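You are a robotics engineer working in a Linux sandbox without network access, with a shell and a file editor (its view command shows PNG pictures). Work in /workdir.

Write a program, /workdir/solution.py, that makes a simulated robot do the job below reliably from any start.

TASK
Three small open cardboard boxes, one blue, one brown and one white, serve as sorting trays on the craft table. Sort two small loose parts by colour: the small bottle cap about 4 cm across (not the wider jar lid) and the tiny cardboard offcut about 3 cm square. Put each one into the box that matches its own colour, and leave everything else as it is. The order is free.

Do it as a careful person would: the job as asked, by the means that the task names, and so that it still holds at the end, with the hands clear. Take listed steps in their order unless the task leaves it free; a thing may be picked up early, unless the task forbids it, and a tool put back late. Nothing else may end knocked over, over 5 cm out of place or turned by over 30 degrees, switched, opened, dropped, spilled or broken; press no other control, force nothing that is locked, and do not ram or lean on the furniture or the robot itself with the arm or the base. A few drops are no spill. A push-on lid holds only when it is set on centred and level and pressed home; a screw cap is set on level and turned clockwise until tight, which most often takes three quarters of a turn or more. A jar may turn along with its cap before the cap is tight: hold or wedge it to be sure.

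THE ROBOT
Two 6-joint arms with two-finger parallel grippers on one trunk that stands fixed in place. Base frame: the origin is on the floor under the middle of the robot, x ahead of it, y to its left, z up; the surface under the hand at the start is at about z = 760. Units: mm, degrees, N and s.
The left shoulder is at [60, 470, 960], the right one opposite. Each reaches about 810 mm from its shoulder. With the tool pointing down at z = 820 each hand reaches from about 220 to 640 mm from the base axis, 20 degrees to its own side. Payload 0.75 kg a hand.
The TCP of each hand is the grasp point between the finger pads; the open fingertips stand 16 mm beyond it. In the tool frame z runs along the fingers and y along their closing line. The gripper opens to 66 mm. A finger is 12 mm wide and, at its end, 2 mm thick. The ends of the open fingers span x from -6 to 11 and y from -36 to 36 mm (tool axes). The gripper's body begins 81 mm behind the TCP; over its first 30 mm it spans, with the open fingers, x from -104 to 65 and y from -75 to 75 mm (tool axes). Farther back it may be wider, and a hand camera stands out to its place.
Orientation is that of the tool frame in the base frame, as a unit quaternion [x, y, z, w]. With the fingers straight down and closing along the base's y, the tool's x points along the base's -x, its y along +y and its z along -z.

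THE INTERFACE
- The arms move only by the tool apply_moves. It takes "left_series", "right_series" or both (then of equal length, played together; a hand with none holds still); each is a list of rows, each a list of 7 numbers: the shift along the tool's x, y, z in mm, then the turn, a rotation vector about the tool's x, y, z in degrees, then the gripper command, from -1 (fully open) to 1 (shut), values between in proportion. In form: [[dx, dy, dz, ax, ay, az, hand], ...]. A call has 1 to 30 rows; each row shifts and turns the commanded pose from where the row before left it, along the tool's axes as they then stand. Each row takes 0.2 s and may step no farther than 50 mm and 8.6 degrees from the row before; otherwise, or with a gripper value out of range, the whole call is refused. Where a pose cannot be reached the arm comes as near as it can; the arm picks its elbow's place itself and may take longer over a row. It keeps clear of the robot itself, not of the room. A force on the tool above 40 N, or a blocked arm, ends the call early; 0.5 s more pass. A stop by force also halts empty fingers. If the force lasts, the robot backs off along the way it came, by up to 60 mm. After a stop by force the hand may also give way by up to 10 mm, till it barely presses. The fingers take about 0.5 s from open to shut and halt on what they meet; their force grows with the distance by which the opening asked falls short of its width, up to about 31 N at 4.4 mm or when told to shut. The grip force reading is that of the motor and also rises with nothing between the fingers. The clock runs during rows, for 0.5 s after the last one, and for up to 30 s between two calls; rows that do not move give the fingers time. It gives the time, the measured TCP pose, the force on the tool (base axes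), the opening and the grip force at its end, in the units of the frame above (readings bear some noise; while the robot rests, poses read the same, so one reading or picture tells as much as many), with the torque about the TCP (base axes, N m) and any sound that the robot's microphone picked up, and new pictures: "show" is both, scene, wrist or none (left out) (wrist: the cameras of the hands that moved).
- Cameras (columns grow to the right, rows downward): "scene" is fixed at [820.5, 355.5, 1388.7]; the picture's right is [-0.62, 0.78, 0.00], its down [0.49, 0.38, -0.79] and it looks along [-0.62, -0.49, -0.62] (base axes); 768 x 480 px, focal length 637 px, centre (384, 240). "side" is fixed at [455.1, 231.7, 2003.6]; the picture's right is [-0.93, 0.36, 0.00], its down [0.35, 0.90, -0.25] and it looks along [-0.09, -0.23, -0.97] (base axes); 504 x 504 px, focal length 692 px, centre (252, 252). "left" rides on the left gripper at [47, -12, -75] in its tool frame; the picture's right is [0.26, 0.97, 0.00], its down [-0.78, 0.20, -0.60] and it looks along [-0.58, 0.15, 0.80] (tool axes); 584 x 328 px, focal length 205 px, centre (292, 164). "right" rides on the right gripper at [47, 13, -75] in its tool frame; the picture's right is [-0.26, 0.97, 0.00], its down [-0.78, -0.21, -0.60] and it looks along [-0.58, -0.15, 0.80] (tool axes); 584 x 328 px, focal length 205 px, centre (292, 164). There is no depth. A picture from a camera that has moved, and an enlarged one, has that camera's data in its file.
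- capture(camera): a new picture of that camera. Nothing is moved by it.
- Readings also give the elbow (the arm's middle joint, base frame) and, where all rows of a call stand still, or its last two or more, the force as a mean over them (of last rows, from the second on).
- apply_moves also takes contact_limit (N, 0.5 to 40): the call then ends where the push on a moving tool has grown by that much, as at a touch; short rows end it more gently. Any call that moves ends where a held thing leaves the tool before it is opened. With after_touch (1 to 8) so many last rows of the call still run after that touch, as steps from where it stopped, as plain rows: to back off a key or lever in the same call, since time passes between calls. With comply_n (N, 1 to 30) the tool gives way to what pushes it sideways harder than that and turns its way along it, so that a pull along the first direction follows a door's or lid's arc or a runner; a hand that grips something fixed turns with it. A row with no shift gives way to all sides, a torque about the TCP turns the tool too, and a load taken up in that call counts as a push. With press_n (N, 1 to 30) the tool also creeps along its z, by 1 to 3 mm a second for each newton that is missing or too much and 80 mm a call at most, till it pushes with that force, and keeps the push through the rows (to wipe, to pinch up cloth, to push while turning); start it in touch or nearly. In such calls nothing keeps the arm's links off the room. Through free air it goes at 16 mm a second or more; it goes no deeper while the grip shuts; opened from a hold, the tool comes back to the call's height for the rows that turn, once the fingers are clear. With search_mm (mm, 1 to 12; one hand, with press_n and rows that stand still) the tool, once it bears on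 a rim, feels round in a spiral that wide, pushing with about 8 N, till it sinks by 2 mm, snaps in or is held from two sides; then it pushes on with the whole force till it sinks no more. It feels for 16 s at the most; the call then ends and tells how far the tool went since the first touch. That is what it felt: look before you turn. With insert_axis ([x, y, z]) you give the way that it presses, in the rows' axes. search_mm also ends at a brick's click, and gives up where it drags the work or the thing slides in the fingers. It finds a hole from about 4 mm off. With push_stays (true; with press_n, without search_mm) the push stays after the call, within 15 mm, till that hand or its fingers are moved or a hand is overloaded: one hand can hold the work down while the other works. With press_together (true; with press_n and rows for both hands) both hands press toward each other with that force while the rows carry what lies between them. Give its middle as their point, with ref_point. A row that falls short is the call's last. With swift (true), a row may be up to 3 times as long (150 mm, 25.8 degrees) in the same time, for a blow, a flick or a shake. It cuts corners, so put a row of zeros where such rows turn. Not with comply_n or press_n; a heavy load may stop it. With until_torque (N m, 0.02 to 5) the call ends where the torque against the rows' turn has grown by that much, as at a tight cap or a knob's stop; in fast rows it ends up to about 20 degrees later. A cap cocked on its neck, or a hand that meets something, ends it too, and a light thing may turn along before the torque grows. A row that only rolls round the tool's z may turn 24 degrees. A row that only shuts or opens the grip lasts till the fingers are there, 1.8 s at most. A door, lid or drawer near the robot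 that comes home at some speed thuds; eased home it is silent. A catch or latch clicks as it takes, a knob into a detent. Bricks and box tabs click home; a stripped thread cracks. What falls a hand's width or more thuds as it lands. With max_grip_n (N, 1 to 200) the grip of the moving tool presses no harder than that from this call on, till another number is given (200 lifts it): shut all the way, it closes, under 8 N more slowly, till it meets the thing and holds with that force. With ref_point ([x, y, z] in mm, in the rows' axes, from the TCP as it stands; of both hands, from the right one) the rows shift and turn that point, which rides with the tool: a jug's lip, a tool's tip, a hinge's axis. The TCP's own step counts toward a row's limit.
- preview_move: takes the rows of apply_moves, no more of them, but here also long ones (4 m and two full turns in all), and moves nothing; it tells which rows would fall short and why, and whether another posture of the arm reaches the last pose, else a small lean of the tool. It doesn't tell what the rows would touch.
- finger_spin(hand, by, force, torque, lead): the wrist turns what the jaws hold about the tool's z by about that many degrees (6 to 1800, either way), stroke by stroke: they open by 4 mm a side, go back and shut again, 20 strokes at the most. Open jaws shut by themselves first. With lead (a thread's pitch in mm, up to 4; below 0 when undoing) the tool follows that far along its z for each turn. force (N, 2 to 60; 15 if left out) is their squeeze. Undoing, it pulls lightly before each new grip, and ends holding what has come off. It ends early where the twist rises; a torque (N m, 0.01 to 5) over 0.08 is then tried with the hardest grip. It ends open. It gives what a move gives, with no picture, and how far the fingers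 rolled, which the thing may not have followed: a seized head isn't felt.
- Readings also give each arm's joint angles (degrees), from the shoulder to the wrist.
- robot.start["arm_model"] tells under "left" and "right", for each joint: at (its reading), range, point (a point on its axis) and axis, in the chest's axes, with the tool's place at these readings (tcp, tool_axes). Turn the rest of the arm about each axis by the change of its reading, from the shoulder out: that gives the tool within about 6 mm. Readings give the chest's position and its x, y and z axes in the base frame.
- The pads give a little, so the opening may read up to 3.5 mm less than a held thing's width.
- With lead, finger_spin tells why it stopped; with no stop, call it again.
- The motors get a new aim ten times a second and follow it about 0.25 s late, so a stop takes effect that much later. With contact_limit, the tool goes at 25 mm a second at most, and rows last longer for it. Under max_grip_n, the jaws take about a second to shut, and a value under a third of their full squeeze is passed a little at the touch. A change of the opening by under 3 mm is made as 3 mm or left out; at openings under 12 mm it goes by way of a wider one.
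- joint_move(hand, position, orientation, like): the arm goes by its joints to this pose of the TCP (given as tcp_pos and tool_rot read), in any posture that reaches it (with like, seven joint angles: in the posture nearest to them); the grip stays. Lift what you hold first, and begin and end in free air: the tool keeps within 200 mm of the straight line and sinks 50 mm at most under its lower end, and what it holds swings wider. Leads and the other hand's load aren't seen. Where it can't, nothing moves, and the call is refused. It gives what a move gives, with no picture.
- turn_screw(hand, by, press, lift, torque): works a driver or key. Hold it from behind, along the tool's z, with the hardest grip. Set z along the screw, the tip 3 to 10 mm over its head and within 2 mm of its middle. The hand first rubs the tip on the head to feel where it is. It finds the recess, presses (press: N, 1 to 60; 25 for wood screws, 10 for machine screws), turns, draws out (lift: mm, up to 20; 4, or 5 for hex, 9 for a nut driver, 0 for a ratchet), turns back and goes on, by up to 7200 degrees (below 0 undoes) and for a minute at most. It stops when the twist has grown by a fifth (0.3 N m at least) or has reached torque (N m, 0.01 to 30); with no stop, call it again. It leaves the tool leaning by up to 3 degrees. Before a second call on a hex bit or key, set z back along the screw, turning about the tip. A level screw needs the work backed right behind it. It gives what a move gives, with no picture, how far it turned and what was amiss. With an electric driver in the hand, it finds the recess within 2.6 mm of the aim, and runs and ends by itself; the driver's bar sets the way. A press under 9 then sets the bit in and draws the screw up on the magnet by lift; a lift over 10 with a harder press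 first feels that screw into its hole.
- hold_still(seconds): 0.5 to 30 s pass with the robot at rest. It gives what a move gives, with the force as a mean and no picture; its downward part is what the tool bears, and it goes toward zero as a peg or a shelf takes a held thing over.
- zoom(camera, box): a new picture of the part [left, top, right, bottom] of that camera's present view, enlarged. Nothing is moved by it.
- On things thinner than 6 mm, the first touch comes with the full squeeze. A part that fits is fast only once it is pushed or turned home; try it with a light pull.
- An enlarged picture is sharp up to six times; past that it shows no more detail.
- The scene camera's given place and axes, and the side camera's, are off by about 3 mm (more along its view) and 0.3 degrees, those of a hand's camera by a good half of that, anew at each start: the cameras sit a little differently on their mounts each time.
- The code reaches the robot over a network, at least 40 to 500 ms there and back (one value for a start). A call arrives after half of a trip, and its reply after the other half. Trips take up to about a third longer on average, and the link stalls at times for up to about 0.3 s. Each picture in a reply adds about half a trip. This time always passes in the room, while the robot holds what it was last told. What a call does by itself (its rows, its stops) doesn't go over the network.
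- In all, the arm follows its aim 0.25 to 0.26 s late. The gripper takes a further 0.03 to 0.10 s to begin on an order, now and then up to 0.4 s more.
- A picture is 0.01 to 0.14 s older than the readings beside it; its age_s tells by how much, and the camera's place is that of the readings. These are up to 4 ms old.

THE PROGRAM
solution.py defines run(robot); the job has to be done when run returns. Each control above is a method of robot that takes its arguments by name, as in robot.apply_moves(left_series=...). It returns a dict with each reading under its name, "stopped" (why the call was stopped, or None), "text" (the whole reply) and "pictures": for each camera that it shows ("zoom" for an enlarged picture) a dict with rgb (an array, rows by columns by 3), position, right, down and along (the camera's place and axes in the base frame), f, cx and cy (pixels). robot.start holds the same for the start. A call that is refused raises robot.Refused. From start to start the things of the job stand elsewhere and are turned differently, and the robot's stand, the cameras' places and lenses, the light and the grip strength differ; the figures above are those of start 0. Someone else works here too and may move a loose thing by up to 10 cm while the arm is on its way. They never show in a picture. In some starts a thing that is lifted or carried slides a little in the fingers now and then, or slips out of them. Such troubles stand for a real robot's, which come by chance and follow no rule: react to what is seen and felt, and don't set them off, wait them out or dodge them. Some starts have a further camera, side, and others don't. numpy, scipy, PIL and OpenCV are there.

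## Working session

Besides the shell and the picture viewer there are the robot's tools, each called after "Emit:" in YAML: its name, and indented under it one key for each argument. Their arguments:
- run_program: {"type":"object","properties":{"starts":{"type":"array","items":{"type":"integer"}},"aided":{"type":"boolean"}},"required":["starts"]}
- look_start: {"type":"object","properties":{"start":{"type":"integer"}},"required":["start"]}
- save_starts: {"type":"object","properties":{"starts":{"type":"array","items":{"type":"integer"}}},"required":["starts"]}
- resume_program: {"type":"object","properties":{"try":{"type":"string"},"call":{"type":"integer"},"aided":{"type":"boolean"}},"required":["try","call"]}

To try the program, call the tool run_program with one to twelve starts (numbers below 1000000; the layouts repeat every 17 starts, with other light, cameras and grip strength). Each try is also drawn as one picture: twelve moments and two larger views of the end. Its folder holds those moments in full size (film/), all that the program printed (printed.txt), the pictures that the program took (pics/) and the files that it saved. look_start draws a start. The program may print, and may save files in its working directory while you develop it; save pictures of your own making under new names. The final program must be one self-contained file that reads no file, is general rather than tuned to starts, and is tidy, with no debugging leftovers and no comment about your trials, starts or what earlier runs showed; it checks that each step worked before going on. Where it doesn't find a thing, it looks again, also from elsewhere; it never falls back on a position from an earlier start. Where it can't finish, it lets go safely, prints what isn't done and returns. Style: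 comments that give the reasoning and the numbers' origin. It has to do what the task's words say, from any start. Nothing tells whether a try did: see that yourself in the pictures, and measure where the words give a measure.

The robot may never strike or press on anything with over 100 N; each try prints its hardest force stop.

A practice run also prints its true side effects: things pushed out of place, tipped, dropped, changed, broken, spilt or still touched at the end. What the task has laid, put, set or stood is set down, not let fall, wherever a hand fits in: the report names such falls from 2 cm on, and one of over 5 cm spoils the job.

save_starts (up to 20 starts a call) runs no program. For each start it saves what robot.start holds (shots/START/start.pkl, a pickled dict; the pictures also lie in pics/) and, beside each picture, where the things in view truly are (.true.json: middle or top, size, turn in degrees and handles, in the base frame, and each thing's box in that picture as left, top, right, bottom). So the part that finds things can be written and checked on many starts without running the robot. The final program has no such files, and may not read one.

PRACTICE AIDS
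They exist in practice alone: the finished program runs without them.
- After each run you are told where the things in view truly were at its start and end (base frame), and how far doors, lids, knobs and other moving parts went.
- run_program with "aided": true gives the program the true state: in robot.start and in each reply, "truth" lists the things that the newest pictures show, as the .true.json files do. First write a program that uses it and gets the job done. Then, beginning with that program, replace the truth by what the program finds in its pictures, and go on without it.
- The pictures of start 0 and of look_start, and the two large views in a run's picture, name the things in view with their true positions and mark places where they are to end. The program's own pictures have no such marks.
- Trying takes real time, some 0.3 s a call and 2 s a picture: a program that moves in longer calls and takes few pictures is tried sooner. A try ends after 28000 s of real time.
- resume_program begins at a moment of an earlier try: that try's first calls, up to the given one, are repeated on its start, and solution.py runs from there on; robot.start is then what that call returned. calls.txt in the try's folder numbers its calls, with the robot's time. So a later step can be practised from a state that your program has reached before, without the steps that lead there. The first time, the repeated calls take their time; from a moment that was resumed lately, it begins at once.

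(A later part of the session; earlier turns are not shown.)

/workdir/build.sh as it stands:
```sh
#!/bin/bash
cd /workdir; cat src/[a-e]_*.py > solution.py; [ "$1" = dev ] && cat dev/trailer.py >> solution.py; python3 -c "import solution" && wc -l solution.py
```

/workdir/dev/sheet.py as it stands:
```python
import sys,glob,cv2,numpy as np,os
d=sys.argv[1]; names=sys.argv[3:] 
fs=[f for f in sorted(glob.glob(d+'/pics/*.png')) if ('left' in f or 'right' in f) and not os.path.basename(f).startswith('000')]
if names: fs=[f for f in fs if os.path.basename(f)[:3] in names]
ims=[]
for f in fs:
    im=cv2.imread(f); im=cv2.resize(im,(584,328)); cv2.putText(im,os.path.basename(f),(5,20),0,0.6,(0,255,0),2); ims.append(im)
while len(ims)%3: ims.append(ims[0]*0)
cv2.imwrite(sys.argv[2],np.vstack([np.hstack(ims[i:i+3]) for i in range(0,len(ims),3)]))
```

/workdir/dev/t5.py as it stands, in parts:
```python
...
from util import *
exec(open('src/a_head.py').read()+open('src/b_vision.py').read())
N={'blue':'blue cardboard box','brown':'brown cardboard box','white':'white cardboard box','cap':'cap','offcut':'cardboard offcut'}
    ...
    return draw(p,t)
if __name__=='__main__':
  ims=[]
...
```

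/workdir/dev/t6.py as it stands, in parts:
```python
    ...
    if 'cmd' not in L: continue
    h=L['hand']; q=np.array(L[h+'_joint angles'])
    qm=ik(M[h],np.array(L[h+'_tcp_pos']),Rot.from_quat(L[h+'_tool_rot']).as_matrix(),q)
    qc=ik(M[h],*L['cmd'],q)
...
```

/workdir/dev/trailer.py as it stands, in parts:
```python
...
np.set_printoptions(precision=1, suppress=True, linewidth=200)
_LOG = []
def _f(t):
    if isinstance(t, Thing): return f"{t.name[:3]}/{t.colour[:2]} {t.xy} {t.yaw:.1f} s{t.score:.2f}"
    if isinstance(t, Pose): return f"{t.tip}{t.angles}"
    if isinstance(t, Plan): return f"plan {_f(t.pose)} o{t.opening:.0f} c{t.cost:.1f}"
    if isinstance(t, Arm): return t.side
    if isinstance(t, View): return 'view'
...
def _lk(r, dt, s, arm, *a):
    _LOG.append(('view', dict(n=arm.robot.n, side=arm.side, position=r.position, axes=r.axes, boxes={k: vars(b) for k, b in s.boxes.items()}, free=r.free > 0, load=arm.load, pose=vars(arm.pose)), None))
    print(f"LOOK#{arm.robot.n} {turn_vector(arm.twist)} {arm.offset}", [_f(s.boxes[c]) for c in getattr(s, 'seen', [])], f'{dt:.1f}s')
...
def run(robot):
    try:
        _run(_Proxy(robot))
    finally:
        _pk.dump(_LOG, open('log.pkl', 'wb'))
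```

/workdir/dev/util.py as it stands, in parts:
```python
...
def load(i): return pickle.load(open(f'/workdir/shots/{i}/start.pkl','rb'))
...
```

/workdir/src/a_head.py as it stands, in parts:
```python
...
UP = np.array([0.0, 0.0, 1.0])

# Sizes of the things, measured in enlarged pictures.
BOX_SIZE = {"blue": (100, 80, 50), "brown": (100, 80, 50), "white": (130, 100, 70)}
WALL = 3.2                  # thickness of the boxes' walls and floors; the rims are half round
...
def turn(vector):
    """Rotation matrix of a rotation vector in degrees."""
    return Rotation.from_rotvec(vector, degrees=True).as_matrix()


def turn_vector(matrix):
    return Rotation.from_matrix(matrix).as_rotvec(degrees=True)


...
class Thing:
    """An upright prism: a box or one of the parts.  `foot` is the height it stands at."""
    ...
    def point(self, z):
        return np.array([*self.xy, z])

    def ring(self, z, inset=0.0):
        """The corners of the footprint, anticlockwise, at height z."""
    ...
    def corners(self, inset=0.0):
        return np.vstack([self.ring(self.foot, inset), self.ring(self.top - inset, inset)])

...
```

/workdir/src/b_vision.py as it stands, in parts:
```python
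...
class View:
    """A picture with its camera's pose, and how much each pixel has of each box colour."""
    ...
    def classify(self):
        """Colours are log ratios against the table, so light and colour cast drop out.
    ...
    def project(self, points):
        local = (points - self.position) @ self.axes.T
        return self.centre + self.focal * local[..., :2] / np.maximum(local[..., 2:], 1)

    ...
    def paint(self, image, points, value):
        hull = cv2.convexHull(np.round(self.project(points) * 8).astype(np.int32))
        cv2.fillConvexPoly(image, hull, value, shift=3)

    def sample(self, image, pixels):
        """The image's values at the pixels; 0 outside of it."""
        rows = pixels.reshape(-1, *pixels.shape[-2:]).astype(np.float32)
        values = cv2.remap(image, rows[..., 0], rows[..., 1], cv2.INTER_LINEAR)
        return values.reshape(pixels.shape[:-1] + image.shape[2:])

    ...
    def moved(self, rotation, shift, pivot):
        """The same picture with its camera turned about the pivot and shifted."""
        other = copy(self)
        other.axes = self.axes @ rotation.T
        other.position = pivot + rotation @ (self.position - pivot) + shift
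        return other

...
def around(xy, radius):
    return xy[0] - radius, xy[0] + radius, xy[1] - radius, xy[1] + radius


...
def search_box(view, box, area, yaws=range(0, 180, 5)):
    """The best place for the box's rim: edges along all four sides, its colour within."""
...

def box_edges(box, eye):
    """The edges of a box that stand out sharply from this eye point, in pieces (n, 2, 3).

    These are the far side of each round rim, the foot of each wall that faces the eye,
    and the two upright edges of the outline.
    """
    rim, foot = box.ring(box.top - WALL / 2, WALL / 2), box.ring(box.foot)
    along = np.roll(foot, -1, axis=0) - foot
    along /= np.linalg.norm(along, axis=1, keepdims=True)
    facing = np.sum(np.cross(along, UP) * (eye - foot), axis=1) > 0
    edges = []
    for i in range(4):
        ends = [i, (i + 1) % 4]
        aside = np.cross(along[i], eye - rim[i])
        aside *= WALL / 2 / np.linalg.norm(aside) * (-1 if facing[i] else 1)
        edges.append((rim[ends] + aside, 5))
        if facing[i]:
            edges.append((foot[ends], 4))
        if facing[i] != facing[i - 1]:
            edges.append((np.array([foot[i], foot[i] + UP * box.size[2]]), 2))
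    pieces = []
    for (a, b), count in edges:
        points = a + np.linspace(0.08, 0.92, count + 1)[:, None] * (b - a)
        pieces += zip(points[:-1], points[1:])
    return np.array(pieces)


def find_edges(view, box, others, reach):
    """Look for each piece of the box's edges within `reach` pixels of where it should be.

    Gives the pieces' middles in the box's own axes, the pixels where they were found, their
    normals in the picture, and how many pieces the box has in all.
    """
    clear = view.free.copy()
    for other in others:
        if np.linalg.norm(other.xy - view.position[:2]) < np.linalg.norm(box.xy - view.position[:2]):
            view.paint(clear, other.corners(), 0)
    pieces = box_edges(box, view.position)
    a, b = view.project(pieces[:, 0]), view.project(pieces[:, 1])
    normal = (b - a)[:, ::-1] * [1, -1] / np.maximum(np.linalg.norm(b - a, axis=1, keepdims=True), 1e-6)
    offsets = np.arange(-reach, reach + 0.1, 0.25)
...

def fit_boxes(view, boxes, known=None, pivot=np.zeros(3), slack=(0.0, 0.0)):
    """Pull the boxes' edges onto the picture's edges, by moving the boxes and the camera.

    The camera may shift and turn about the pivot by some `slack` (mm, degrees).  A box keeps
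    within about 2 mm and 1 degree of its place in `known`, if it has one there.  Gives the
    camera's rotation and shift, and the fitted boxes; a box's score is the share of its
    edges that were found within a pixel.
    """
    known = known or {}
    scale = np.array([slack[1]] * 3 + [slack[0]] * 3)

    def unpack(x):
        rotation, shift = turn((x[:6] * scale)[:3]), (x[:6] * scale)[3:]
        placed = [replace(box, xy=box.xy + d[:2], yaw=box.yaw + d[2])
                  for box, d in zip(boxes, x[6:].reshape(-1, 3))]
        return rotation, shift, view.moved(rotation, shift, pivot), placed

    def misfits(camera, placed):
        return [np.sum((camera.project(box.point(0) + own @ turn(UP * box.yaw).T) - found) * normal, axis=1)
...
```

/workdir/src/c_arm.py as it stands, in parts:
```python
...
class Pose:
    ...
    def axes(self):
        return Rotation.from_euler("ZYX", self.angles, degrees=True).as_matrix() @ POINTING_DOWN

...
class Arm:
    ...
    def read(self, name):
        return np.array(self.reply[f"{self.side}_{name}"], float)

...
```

```bash
cd /workdir && ls runs/008_start1/pics | grep png | tr '\n' ' '; ls runs/008_start4/pics | grep png | tr '\n' ' '; ls runs/008_start3/pics | grep png | tr '\n' ' '; ls runs/008_start14/pics | grep png | tr '\n' ' '; python3 - <<'E'
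import pickle,numpy as np
for s in (1,4):
    L=pickle.load(open(f'/workdir/runs/008_start{s}/log.pkl','rb'))
    for n,k,r in L[-12:]:
        if r: print(s,n,{a:b for a,b in k.items() if 'series' not in a},r['time'],r['left_tcp_pos'],r['left_width'],r['left_finger_force'],r['left_wrist_force'],r['stopped'])
print(L[-3][2]['text'])
E
```

```text
000_left.png 000_right.png 000_scene.png 000_side.png 004_scene.png 007_right.png 009_right.png 015_right.png 018_right.png 023_right.png 029_right.png 043_right.png 049_right.png 053_right.png 056_scene.png 059_left.png 061_left.png 069_left.png 072_left.png 081_left.png 000_left.png 000_right.png 000_scene.png 000_side.png 004_scene.png 008_right.png 010_right.png 014_right.png 021_right.png 029_right.png 035_right.png 055_right.png 061_right.png 065_right.png 068_scene.png 071_left.png 073_left.png 077_left.png 079_left.png 088_left.png 000_left.png 000_right.png 000_scene.png 000_side.png 003_scene.png 006_right.png 008_right.png 012_right.png 018_right.png 025_right.png 031_right.png 045_right.png 050_right.png 054_right.png 056_scene.png 059_left.png 061_left.png 000_left.png 000_right.png 000_scene.png 000_side.png 003_scene.png 006_right.png 008_right.png 012_right.png 014_right.png 018_right.png 024_right.png 039_right.png 047_right.png 052_right.png 055_scene.png 058_left.png 060_left.png 064_left.png 069_left.png 084_left.png 090_left.png 103_left.png 109_left.png 112_left.png 1 apply_moves {} 108.3 [427.4, -20.1, 785.7] 52.0 0.0 [-5.6, 5.8, 5.2] None
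1 apply_moves {} 109.8 [426.8, -19.7, 783.7] 52.0 0.2 [1.8, -4.0, 3.0] None
1 apply_moves {} 111.2 [426.6, -19.3, 781.1] 52.0 0.0 [2.5, -3.6, 5.7] None
1 apply_moves {} 112.5 [427.8, -21.3, 779.0] 52.0 0.0 [-14.5, 22.2, 4.7] None
1 apply_moves {} 114.0 [428.4, -21.9, 780.1] 52.0 0.0 [0.9, -1.6, -2.2] None
1 apply_moves {} 115.2 [429.1, -22.5, 780.7] 52.0 0.0 [-14.5, 24.3, 2.7] NoneTraceback (most recent call last):
  File "<stdin>", line 5, in <module>
KeyError: 'time'
```

```bash
cd /workdir && sed -n 1,30p runs/008_start0/printed.txt | cut -c1-220; python3 dev/sheet.py runs/008_start1 /tmp/a1.png 069 072 081; python3 dev/sheet.py runs/008_start4 /tmp/a2.png 035 079 088;  python3 dev/sheet.py runs/008_start3 /tmp/a3.png 054 059 061; python3 dev/sheet.py runs/008_start14 /tmp/a4.png 008 024 039; python3 -c "
import cv2,numpy as np
cv2.imwrite('/tmp/a.png',np.vstack([cv2.imread(f'/tmp/a{i}.png') for i in (1,2,3,4)]))"
```

```text
  mv#1 l [ 300.  370. 1050.][0. 0. 0.] err [-2.7  0.2  3.9][ 0.  -0.6 -1. ] lead [-0.3 -0.4  0.1  0.7 -0.2 -0.3] F [11.1 -5.1  7.6] w65.9
  mv#2 r [ 300. -370. 1050.][0. 0. 0.] err [-1.4 -0.5  3.5][-0.  -0.6  0.8] lead [ 0.3 -0.6  0.3 -0.5 -0.1  0.3] F [10.3  5.9  6.2] w65.9
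search_part view cap/bl [ 369.  -151.8] 0.0 s0.78 0.0s
search_part view off/br [402.    3.2] 72.0 s0.77 1.5s
SURVEY ['box/bl [543.3 -21. ] 94.3 s0.94', 'box/br [496.9 107. ] 74.5 s0.69', 'box/wh [ 468.6 -302.9] 89.7 s0.91', 'cap/bl [ 369.  -151.8] 0.0 s0.78', 'off/br [402.    3.2] 72.0 s0.77'] 10.2s
plan_grasp left plan None o0 cinf 0.2s
plan_grasp right plan [ 369.  -151.8  764. ][0. 0. 0.] o58 c0.0 0.1s
plan_release right plan [546.3  -0.  774.7][  4.3 -20.   20. ] o41 c11.9 1.9s
  mv#4 r [489.1 -58.6 940. ][  0.  -14.7  13.6] err [-2.7  1.3 -1. ][ 0.   0.3 -0.2] lead [ 0.   0.4 -0.3 -0.2 -0.1 -0. ] F [-17.1 -16.5  -4.1] w65.9
LOOK#5 [ 0.5  3.4 -3.3] [ 3.9  0.5 13.5] ['box/bl [543.5 -21.9] 94.0 s1.00', 'box/br [496.3 107.9] 74.9 s0.36'] 1.2s
plan_grasp right plan [ 369.  -151.8  764. ][0. 0. 0.] o58 c0.0 0.0s
  mv#6 r [ 369.  -151.8  865. ][0. 0. 0.] err [-0.4 -1.3  0.2][-0.1 -0.3  0. ] lead [ 0.1 -1.2 -0.2 -0.1  0.2 -0. ] F [12.1 11.7 -3. ] w65.9
LOOK#7 [ 0.5  3.4 -3.3] [ 3.9  0.5 13.5] [] 0.5s
search_part view cap/bl [ 374.8 -150.2] 0.0 s0.88 0.0s
plan_grasp right plan [ 374.8 -150.2  764. ][0. 0. 0.] o58 c0.0 0.0s
OPEN 58 58.0
  mv#9 r [ 374.8 -150.2  825. ][0. 0. 0.] err [-0.3  0.6  0.4][ 0.3 -0.2  0.3] lead [-0.2  0.6  0.1  0.1  0.2 -0.2] F [-0.5  0.   4.2] w58.0
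LOOK#10 [ 0.5  3.4 -3.3] [ 3.9  0.5 13.5] [] 0.7s
search_part view cap/bl [ 377.8 -150.8] 0.0 s0.89 0.0s
  mv#11 r [ 377.8 -150.8  785. ][0. 0. 0.] err [ 0.1 -0.5 -1.2][-0.2 -0.  -0.4] lead [-0.2  0.4  0.5  0.2 -0.4 -0.4] F [-2.   0.   4.4] w58.0
LOOK#12 [ 0.5  3.4 -3.3] [ 3.9  0.5 13.5] [] 0.6s
search_part view cap/bl [ 381.5 -150.5] 0.0 s0.86 0.0s
  mv#13 r [ 381.5 -150.5  769. ][0. 0. 0.] err [0.7 1.1 4.5][-0.1 -0.3  0.2] lead [-0.3  1.  -0.2  0.3 -0.8 -0.5] F [-13.7 -11.    9.7] w58.5
  mv#14 r [ 381.5 -150.5  769. ][0. 0. 0.] err [1.1 1.3 4.5][-0.3 -0.   0.4] lead [-0.2  1.5  0.6 -0.1 -1.1 -0.4] F [-2.5  2.  22.2] w58.7
  mv#15 r [ 381.5 -150.5  769. ][0. 0. 0.] err [1.2 1.3 4.4][-0.3 -0.4  0.1] lead [ 0.   1.9  0.7 -0.1 -1.4 -0.3] F [-0.7 -0.3 24.6] w58.7
  mv#16 r [ 381.5 -150.5  769. ][0. 0. 0.] err [1.6 1.3 4.4][-0.4 -0.3  0.4] lead [-0.   2.4  0.8  0.1 -1.6 -0.5] F [-0.9  0.5 31.6] w59.1
  mv#17 r [ 381.5 -150.5  770.9][-0.4 -0.3  0.4] err [1.8 1.3 2.7][-0.1 -0.5  0.2] lead [-0.1  2.7  1.   0.3 -1.5 -0.1] F [ 0.5  1.1 33.9] w59.1
  mv#18 r [ 381.4 -150.6  771.1][-0.5 -0.7  0.6] err [2.  1.2 2.7][-0.4 -0.3  0.2] lead [-0.   2.9  1.2  0.5 -1.5 -0.2] F [ 1.4  3.5 35.5] w58.9
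LOWER True [ 383.4 -149.3  773.8][-0.9 -1.2  1. ]
LOOK#20 [ 0.5  3.4 -3.3] [ 3.9  0.5 13.5] [] 0.7s
```

View /tmp/a.png

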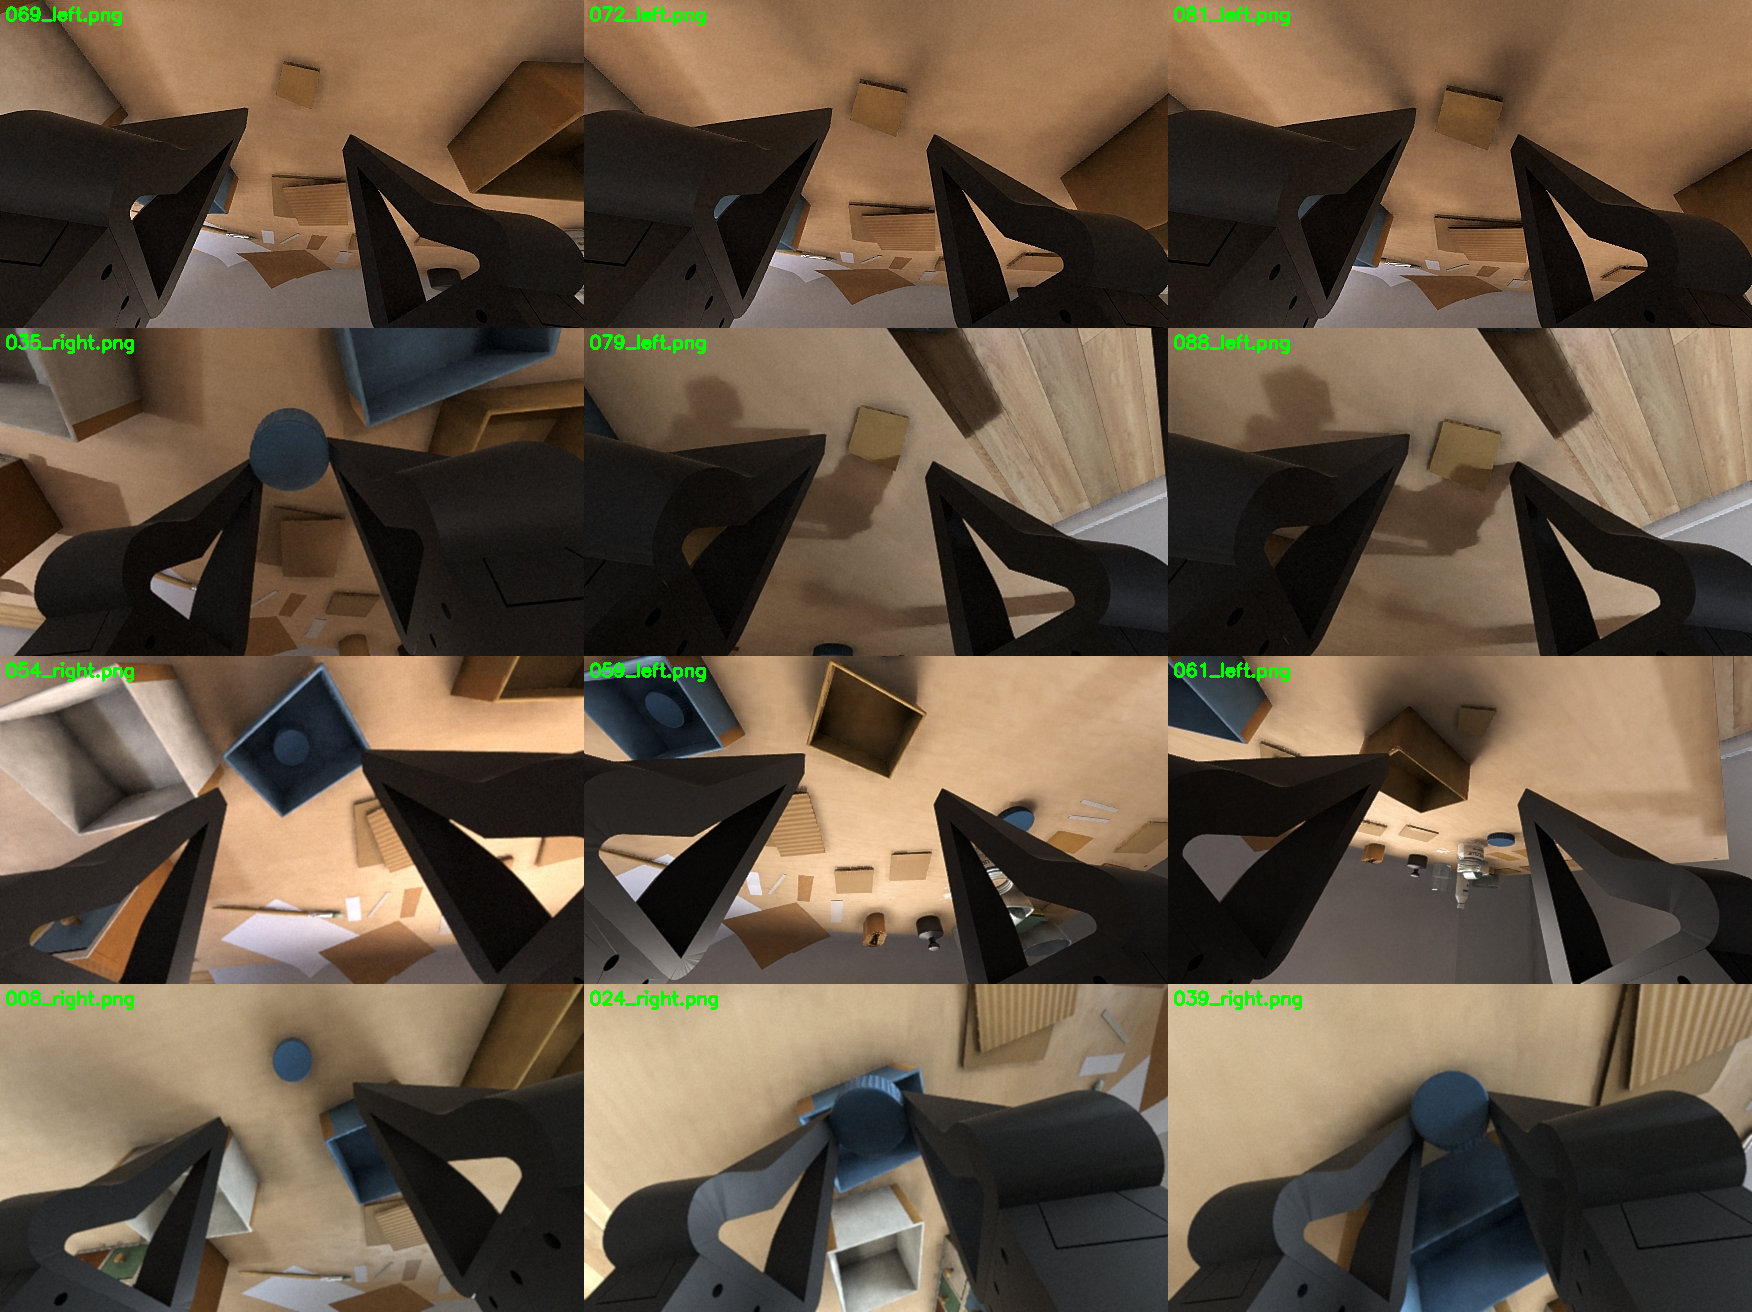

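```bash
cd /workdir && python3 - <<'E'
import re
s=open('dev/trailer.py').read()
s=s.replace("_LOG = []","_LOG = []\n_OUT = []\n_print = print\ndef print(*a, **k):\n    _OUT.append(' '.join(str(x) for x in a))\n")
s=s.replace("        _pk.dump(_LOG, open('log.pkl', 'wb'))","        _pk.dump(_LOG, open('log.pkl', 'wb')); open('dev.txt', 'w').write('\\n'.join(_OUT) + '\\n')")
open('dev/trailer.py','w').write(s)
E
cat > dev/t8.py <<'E'
# registration of every hand picture of a run on the true boxes
import sys,pickle,numpy as np,cv2
sys.path.insert(0,'/workdir')
import importlib.util
src=''.join(open(f'/workdir/src/{n}.py').read() for n in ('a_head','b_vision','c_arm','d_plan'))
exec(src)
np.set_printoptions(precision=1,suppress=True,linewidth=200)
def tboxes(r,old):
    for o in r.get('truth') or []:
        for c in BOX_SIZE:
            if o['name']==f'{c} cardboard box': old[c]=Thing('box',c,BOX_SIZE[c],np.array(o['centre'][:2]),o['yaw'])
    return old
def frames(d):
    L=pickle.load(open(d+'/log.pkl','rb')); tb={}; last=None
    for i,(n,k,r) in enumerate(L):
        if r: tboxes(r,tb)
        if n in('apply_moves','start'): last=r
        if n=='capture' and k['camera']!='scene' and i+1<len(L) and L[i+1][0]=='view':
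            yield k['camera'],r['pictures'][k['camera']],last,L[i+1][1],dict(tb)
if __name__=='__main__':
  ims=[]
  for side,pic,last,v,tb in frames(sys.argv[1]):
    view=View(pic); view.free=v['free'].astype(np.float32); view.classify()
    tcp=np.array(last[side+'_tcp_pos']); R=Rotation.from_quat(last[side+'_tool_rot']).as_matrix()
    tw=v['axes'].T@np.linalg.inv(view.axes.T); off=v['position']-(tcp+tw@(view.position-tcp))
    vw=view.moved(tw,off,tcp)
    found=[search_box(vw,b,around(b.xy,25),b.yaw+np.arange(-4,5,2)) for b in tb.values()]
    found=[b for b in found if b.score>.3]
    if not found: continue
    rot,sh,fb=fit_boxes(vw,found,tb,tcp+off,(15,6))
    print(v['n'],side[0],tcp,np.array(last[side+'_joint angles']),'tw',turn_vector(rot@tw),'off',off+sh,[f'{b.colour[:2]}{b.score:.2f}' for b in fb])
    vv=vw.moved(rot,sh,tcp+off); im=cv2.resize(pic['rgb'][...,::-1],None,fx=1.5,fy=1.5,interpolation=cv2.INTER_CUBIC)
    for b in fb:
        for a,c in box_edges(b,vv.position):
            p=((vv.project(np.array([a,c]))+.5)*1.5-.5)*16
            cv2.line(im,tuple(p[0].astype(int)),tuple(p[1].astype(int)),(0,255,0),1,cv2.LINE_AA,4)
    cv2.putText(im,str(v['n']),(5,20),0,.7,(0,255,0),2); ims.append(im)
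  ims=ims[:6]
  if len(ims)%2: ims.append(ims[0]*0)
  cv2.imwrite('/tmp/a.png',np.vstack([np.hstack(ims[i:i+2]) for i in range(0,len(ims),2)]))
E
python3 dev/t8.py runs/008_start0; python3 - <<'E'
import pickle
L=pickle.load(open('/workdir/runs/008_start0/log.pkl','rb'))
print([ (o['name'],o['size']) for o in L[0][2]['truth']]); print({k:(v['f'],v['cx'],v['cy']) for k,v in L[0][2]['pictures'].items()})
E
```

```text
5 r [485.9 -61.  954.9] [43.8 36.1  0.  58.5  0.1 65.9 42.1] tw [ 0.3  3.6 -3.2] off [ 4.3  1.7 14.2] ['bl1.00', 'br0.39']
26 l [468.2 121.6 956. ] [40.7 32.5  0.  62.6 -0.5 77.3 40.4] tw [-0.7  5.  -1. ] off [8.8 3.  8.3] ['bl0.44', 'br0.93']
28 l [395.    4.1 873.9] [ 55.7  50.    0.   46.5  -4.2  81.3 126.2] tw [-2.3  1.7 -1.1] off [-2.3  3.  10.2] ['br0.59']
33 l [398.    5.4 832.2] [ 55.3  52.7   0.   49.4  -4.   76.2 125.7] tw [-1.6  1.7 -0.7] off [0.2 5.2 5.2] ['br0.44']
36 l [399.4   4.9 792.5] [ 55.2  55.9   0.   51.   -4.   71.2 126. ] tw [ 0.2  1.3 -0.1] off [0.6 1.2 0.7] ['br0.47']
46 l [497.8 104.  872.5] [40.7 48.9  0.  48.9 -2.4 79.8 25.6] tw [-3.2  1.9 -0.9] off [-3.7  2.4 15.8] ['br0.57']
59 l [499.3 105.6 825. ] [40.7 50.6  0.  54.8 -3.2 71.2 26.9] tw [-0.2  2.4 -0.1] off [-4.5 -7.9  4.6] ['br0.54']
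62 l [488.5 110.  895.6] [41.3 43.1  0.  55.3 -3.6 77.6 42.7] tw [-0.6  4.6 -0.7] off [4.6 1.6 4.8] ['bl0.41', 'br0.82']
[('lid', [34.0, 34.0, 16.0]), ('blue cardboard box', [100.0, 80.0, 50.0]), ('cardboard offcut', [31.0, 32.0, 4.0]), ('brown cardboard box', [100.0, 80.0, 50.0]), ('white cardboard box', [130.0, 100.0, 70.0])]
{'scene': (637.3, 384.0, 240.0), 'right': (204.6, 292.0, 164.0), 'left': (204.6, 292.0, 164.0), 'side': (692.4, 252.0, 252.0)}
```

View /tmp/a.png

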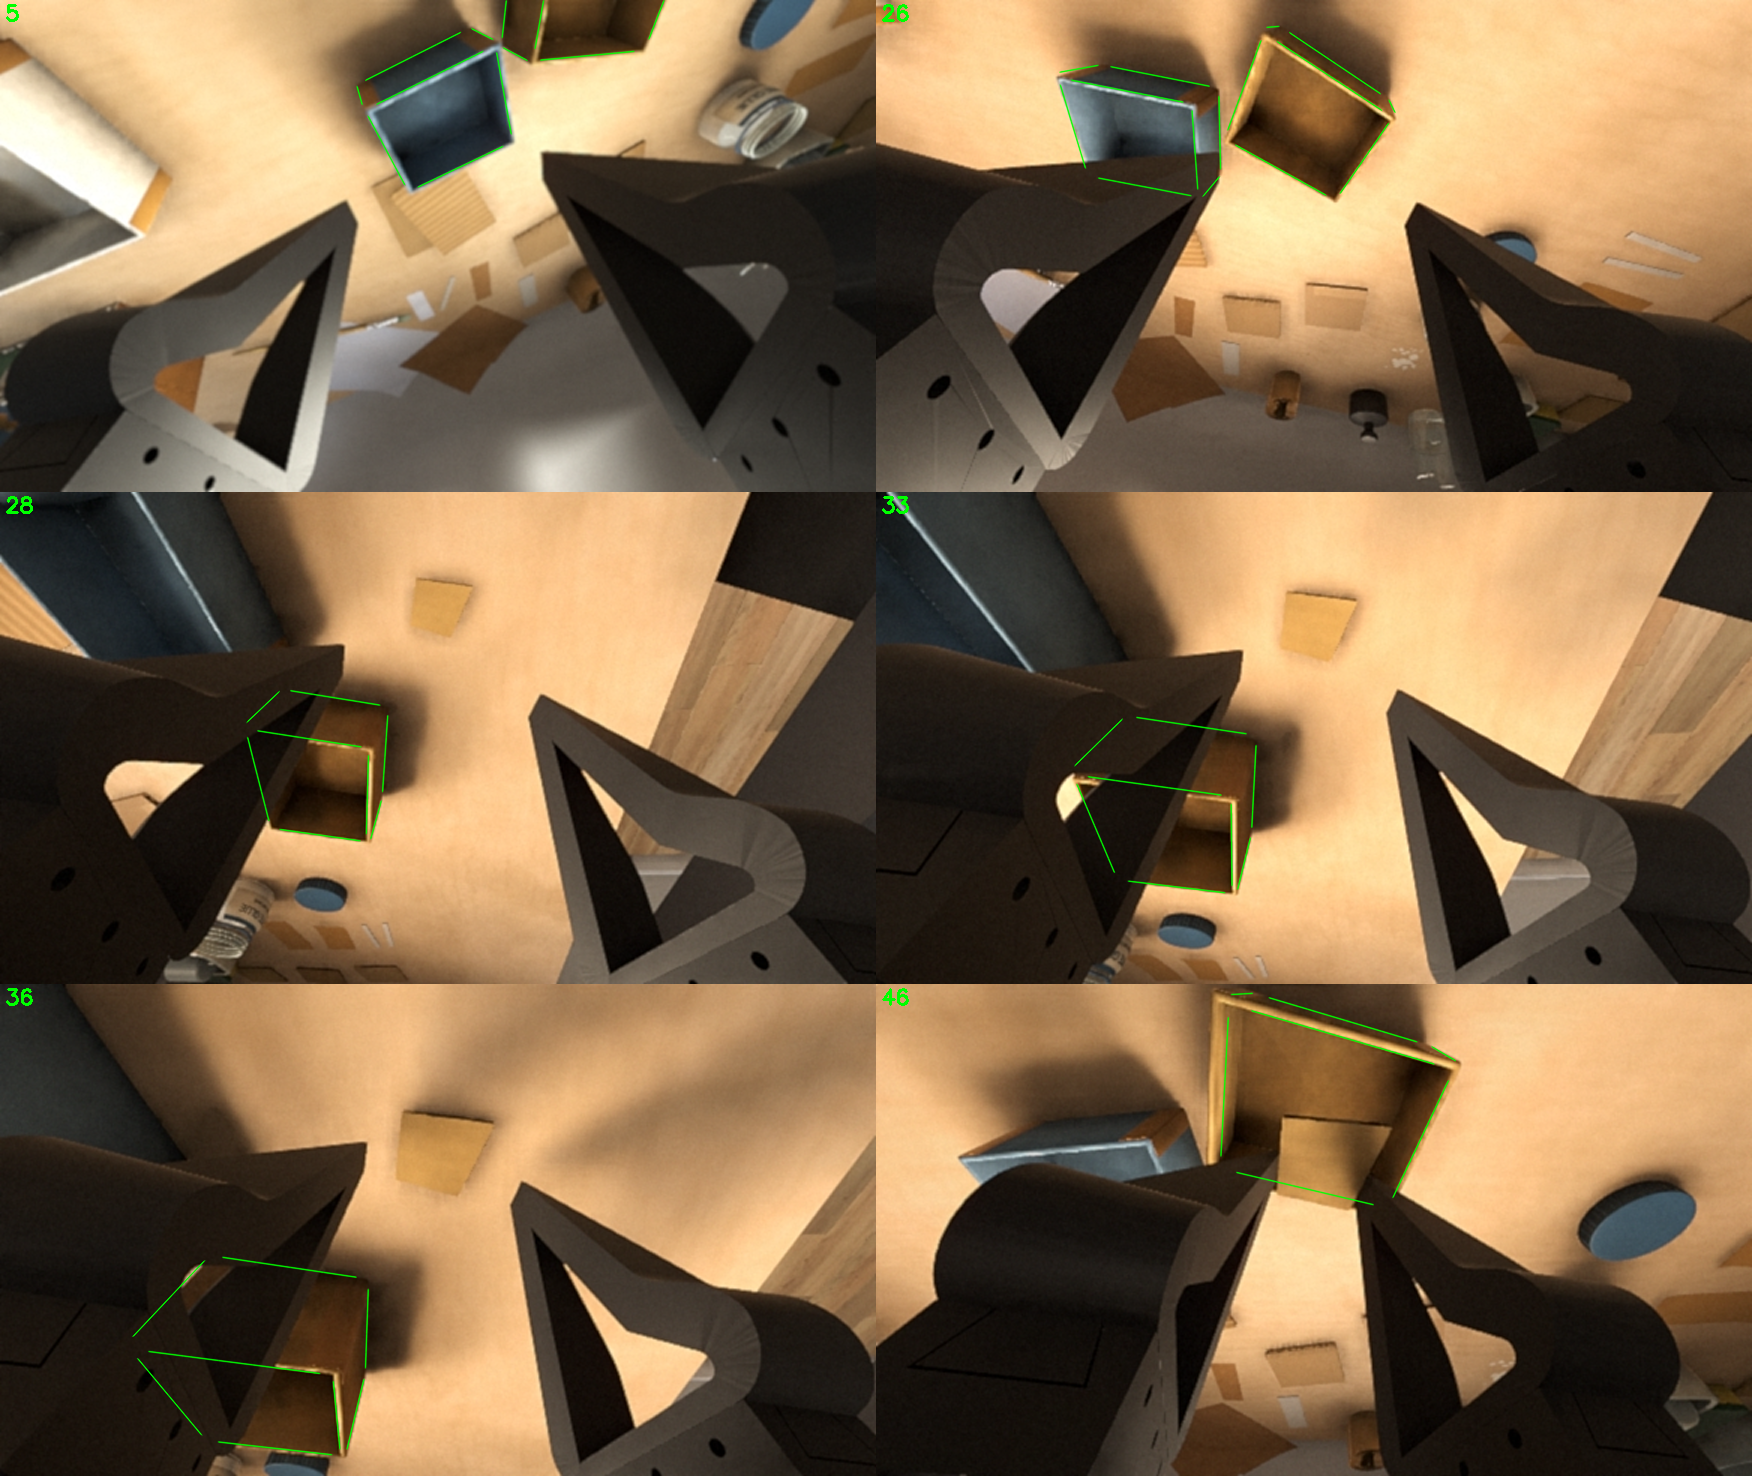

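```bash
cd /workdir && for d in runs/007* runs/008*; do echo $d; grep -B400 "^LOWER" $d/printed.txt | grep -E "^(LOWER|LOOK)" | awk '/^LOOK/{l=$0} /^LOWER/{print substr(l,1,60), $0}'; done
```

```text
runs/007_start2
LOOK#12 [-0.7  0.8 -2.5] [  2.4 -10.7  -4.2] ['box/bl [483.2 LOWER False [319.1 -51.8 763.8][-0.1  0.1  0.1]
LOOK#22 [-0.8  1.4 -2.5] [ 3.6 -9.3 -4.1] ['box/bl [482.4 -5 LOWER True [471.1 -55.1 766.5][20.4 -4.5  0.1]
LOOK#53 [-0.8 -2.7  0.7] [ -2.7 -13.9  -1.5] [] 0.6s LOWER True [298.3  61.4 760.7][41.5 -0.3 -0.4]
LOOK#66 [-1.1 -2.7  0.8] [ -0.3 -12.3   1.1] ['box/br [470.6 LOWER True [471.1 154.1 766.9][66.4  0.1 -1. ]
runs/007_start9
LOOK#17 [ 0.6 -1.1  2.3] [ 3.8  3.4 -1.5] ['box/bl [506.8 -9 LOWER False [ 373.  -147.1  763.1][ 0.3  0.2 -0.1]
LOOK#26 [ 0.5 -1.2  2.1] [6.5 4.3 1.3] ['box/bl [505.  -92.3 LOWER True [507.  -90.1 769.9][73.5 -4.8 -0.8]
LOOK#57 [0.6 2.7 1.5] [13.9  2.1  4.3] [] 0.8s LOWER True [426.3 134.4 766.4][92.2  8.4 -0.3]
LOOK#67 [0.5 2.4 1.4] [11.3  2.1  2.2] ['box/br [439.7  57.5 LOWER False [440.3  57.4 766.5][-12.    0.2  -0.1]
runs/008_start0
LOOK#12 [ 0.5  3.4 -3.3] [ 3.9  0.5 13.5] [] 0.6s LOWER True [ 383.4 -149.3  773.8][-0.9 -1.2  1. ]
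LOOK#36 [-0.4  3.8 -0.5] [3.5 0.7 7. ] ['box/br [499.4 108.2 LOWER True [407.1   0.9 767.8][69.8  0.9 -1.3]
LOOK#46 [-0.1  4.5 -0.7] [ 3.4  0.4 10.9] ['box/br [499.5 10 LOWER True [500.  107.2 774.8][-15.5  -0.5  -0.3]
runs/008_start1
LOOK#14 [0.1 0.5 1.4] [-2.2  6.1 -1.7] [] 0.8s LOWER False [317.2 -89.8 764.7][0.2 0.1 0.3]
LOOK#22 [-0.1  0.8  1.4] [-0.4  5.4 -1.2] ['box/bl [ 536.2 - LOWER True [ 536.4 -145.3  767.9][12.1 -4.2 -0.1]
LOOK#56 [-1.2  0.4  3.3] [-4.5 -2.9  2.3] [] 0.6s LOWER True [425.7 -25.8 766.6][-12.  -16.5  -0.5]
runs/008_start14
LOOK#12 [ 0.6 -0.6 -1.4] [-3.1  1.9  2.5] [] 0.8s LOWER False [ 417.6 -101.2  764.6][-0.   0.1  0.2]
LOOK#19 [ 0.6 -0.6 -1.3] [-2.3  0.8  1.2] ['box/wh [ 516.8 - LOWER True [541.5 -31.8 770.1][-76.3   3.4  19.5]
LOOK#54 [ 1.  -2.9  1.1] [ 0.1 -6.9 -5.9] ['box/br [455.7  9 LOWER True [370.9 103.8 757.8][-29.7  -7.9   0. ]
LOOK#71 [ 1.1 -2.7  1.1] [ 0.1 -2.4 -5.7] ['box/br [455.8  9 LOWER True [458.1  92.4 763.1][77.   0.6 -0.6]
runs/008_start3
LOOK#15 [-0.1  2.3 -7.3] [ 6.5 -0.1 -1. ] ['box/bl [461.2 -9 LOWER False [322.3 -99.3 761.7][-0.6 -0.1  0.3]
LOOK#25 [ 0.3  1.9 -7.1] [7.5 3.3 1.4] ['box/bl [460.6 -97.1 LOWER True [ 459.5 -101.1  767.9][23.5 -1.  -3.8]
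runs/008_start4
LOOK#16 [ 1.5 -1.5  1.3] [-1.   3.5  6.4] [] 0.9s LOWER True [ 374.9 -149.3  767.6][ 0.2 -1.   0.9]
LOOK#27 [ 1.5 -1.5  1.3] [-1.   3.5  6.4] [] 1.0s LOWER True [ 477.1 -102.4  768.2][30.9 -0.7 -0.1]
LOOK#62 [-0.3  2.4  0.4] [5.1 4.9 4.4] [] 0.7s LOWER True [289.2 118.  763.2][29.9 -0.1 -0.2]
runs/008_start8
LOOK#13 [ 2.7  2.2 -1.5] [-2.2 -3.8  1. ] ['box/bl [518.2 -8 LOWER False [ 415.8 -102.3  763.9][ 0.1 -0.1  0.1]
LOOK#24 [ 3.   2.5 -1. ] [-1.4 -3.8  2.4] ['box/bl [518. -86 LOWER True [518.1 -85.2 772.3][12.3 -8.7 -0.2]
LOOK#57 [-0.9  1.5 -0.7] [-0.1  5.6 -0.7] [] 0.6s LOWER True [325.1 164.6 759.5][-12.2  -0.4  -0.5]
LOOK#73 [-1.1  1.4 -0.9] [2.1 3.3 1.7] ['box/br [550.3  51.4 LOWER True [559.3  46.7 769.3][-59.5 -20.8   4.4]
```

```bash
cd /workdir && cp -r src src_v1 && python3 - <<'E'
s=open('src/b_vision.py').read()
a=s.index('def box_edges'); b=s.index('def fit_boxes')
new='''def box_edges(box, eye):
    """The edges of a box from this eye point: pieces (n, 2, 3), and the way to each one's twin.

    These are the far side of each round rim, the foot of each wall that faces the eye, and
    the two upright edges of the outline.  A rim's twin edge is its near shoulder, where it
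    turns into the darker wall; either of the two may be the stronger.
    """
    rim, foot = box.ring(box.top - WALL / 2, WALL / 2), box.ring(box.foot)
    along = np.roll(foot, -1, axis=0) - foot
    along /= np.linalg.norm(along, axis=1, keepdims=True)
    outward = np.cross(along, UP)
    facing = np.sum(outward * (eye - foot), axis=1) > 0
    edges = []
    for i in range(4):
        ends, near = [i, (i + 1) % 4], 1 if facing[i] else -1
        far = np.cross(along[i], eye - rim[i])
        far *= -near * WALL / 2 / np.linalg.norm(far)
        shoulder = WALL / 2 * (0.87 * near * outward[i] + 0.5 * UP)
        edges.append((rim[ends] + far, shoulder - far, 5))
        if facing[i]:
            edges.append((foot[ends], np.zeros(3), 4))
        if facing[i] != facing[i - 1]:
            edges.append((np.array([foot[i], foot[i] + UP * box.size[2]]), np.zeros(3), 2))
    pieces, twins = [], []
    for (a, b), twin, count in edges:
        points = a + np.linspace(0.08, 0.92, count + 1)[:, None] * (b - a)
        pieces += zip(points[:-1], points[1:])
        twins += [twin] * count
    return np.array(pieces), np.array(twins)


def find_edges(view, box, others, reach):
    """Look for each piece of the box's edges within `reach` pixels of where it should be.

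    Gives the pieces' middles in the box's own axes, the pixels where they were found, their
    normals in the picture, and how many pieces the box has in all.
    """
    clear = view.free.copy()
    for other in others:
        if np.linalg.norm(other.xy - view.position[:2]) < np.linalg.norm(box.xy - view.position[:2]):
            view.paint(clear, other.corners(), 0)
    pieces, twins = box_edges(box, view.position)
    a, b = view.project(pieces[:, 0]), view.project(pieces[:, 1])
    normal = (b - a)[:, ::-1] * [1, -1] / np.maximum(np.linalg.norm(b - a, axis=1, keepdims=True), 1e-6)
    offsets = np.arange(-reach, reach + 0.1, 0.25)
    lines = pieces[:, :1] + np.linspace(0, 1, 7)[:, None] * np.diff(pieces, axis=1)
    strength, good = 0, True
    for line in (lines, lines + twins[:, None]):
        pixels = view.project(line)[:, :, None] + offsets[:, None] * normal[:, None, None]
        profile = view.sample(view.edge_tones, pixels).mean(axis=1)
        contrast = np.linalg.norm(gaussian_filter1d(profile, 2, axis=1, order=1, mode="nearest"), axis=2) / 0.25
        strength = strength + contrast ** POW / 2     # two faint edges outweigh a strong one
        good = good & (view.sample(clear, pixels).min(axis=(1, 2)) > 0.99)
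    peak = (strength * np.exp(-0.3 * POW * (offsets / reach) ** 2)).argmax(axis=1)
    good &= strength.max(axis=1) > 0.03 ** POW
    middle = pieces.mean(axis=1)
    found = view.project(middle) + offsets[peak, None] * normal
    own = (middle - box.point(0)) @ turn(UP * box.yaw)
    return own[good], found[good], normal[good], len(pieces)


POW=0.5
'''
s=s[:a]+new+s[b:]
s=s.replace("slack=(0.0, 0.0)):","slack=np.zeros(6)):").replace("    scale = np.array([slack[1]] * 3 + [slack[0]] * 3)\n","").replace("* scale)","* slack)")
open('src/b_vision.py','w').write(s)
E
cat > dev/t9.py <<'E'
# spread of the hand registration over the pictures of each arm
import sys,pickle,glob,os,numpy as np
sys.path.insert(0,'/workdir/dev')
import t8
from t8 import *
C='/tmp/t9.pkl'
if not os.path.exists(C):
    items=[]
    for d in sorted(glob.glob('/workdir/runs/00[78]*')):
        for side,pic,last,v,tb in frames(d):
            view=View(pic); view.free=v['free'].astype(np.float32); view.classify()
            tcp=np.array(last[side+'_tcp_pos'])
            tw=v['axes'].T@np.linalg.inv(view.axes.T); off=v['position']-(tcp+tw@(view.position-tcp))
            vw=view.moved(tw,off,tcp)
            found=[search_box(vw,b,around(b.xy,25),b.yaw+np.arange(-4,5,2)) for b in tb.values()]
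            found=[vars(b) for b in found if b.score>.3]
            if found and tcp[2]>830: items.append((d[-10:]+side[0],v['n'],pic,v['free'],tcp,tw,off,found,{k:vars(b) for k,b in tb.items()}))
    pickle.dump(items,open(C,'wb'))
items=pickle.load(open(C,'rb'))
views=[]
for key,n,pic,free,tcp,tw,off,found,tb in items:
    view=View(pic); view.free=free.astype(np.float32); view.classify(); views.append(view)
orig=t8.box_edges
for label,pw,twin,zs in eval(sys.argv[1]):
    t8.POW=pw
    t8.box_edges=lambda b,e:(lambda r:(r[0],r[1]*twin))(orig(b,e))
    res={}
    for view,(key,n,pic,free,tcp,tw,off,found,tb) in zip(views,items):
        off=off*[1,1,0]-[0,0,1]
        rot,sh,fb=fit_boxes(view.moved(tw,off,tcp),[Thing(**b) for b in found],{k:Thing(**b) for k,b in tb.items()},tcp+off,np.array([4,4,4,10,10,zs]))
        res.setdefault(key,[]).append([*turn_vector(rot@tw),*(off+sh),max(b.score for b in fb)])
    al=np.vstack([np.array(v) for v in res.values()]); dev=np.vstack([np.array(v)-np.mean(v,0) for v in res.values() if len(v)>2])
    np.set_printoptions(precision=2)
    print(label,pw,twin,zs,'z mean/sd',al[:,5].mean().round(1),al[:,5].std().round(1),'score',al[:,6].mean().round(2),'spread',dev.std(0)[:6])
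    if len(sys.argv)>2:
        for k,v in res.items(): print(k); print(np.array(v).round(1))
E
time python3 dev/t9.py "[('old',1,0,15),('pair',.5,1,15),('pair',1,1,15),('pair',.25,1,15),('pair',.5,.8,15),('old',1,0,2),('pair',.5,1,2),('pair',.25,1,2),('pair',.5,.8,2)]"
```

```text
old 1 0 15 z mean/sd 0.8 3.9 score 0.73 spread [0.76 0.98 0.36 2.65 2.02 3.  ]
pair 0.5 1 15 z mean/sd -1.7 3.8 score 0.73 spread [0.77 0.85 0.54 2.12 2.33 3.03]
pair 1 1 15 z mean/sd -1.6 3.8 score 0.73 spread [0.83 0.85 0.48 2.1  2.36 3.15]
pair 0.25 1 15 z mean/sd -1.8 3.9 score 0.73 spread [0.68 0.69 0.59 1.82 2.51 3.03]
pair 0.5 0.8 15 z mean/sd -1.4 3.7 score 0.72 spread [0.72 0.93 0.5  2.38 2.19 3.12]
old 1 0 2 z mean/sd -0.0 2.1 score 0.71 spread [0.83 0.84 0.36 2.33 1.95 1.51]
pair 0.5 1 2 z mean/sd -1.2 1.9 score 0.72 spread [1.17 1.01 0.38 2.04 2.43 1.1 ]
pair 0.25 1 2 z mean/sd -1.3 2.0 score 0.72 spread [1.15 0.84 0.51 1.62 2.83 1.16]
pair 0.5 0.8 2 z mean/sd -1.1 1.8 score 0.7 spread [0.87 1.01 0.47 2.24 2.35 1.33]
real	1m9.697s
user	1m7.999s
sys	0m1.848s
```

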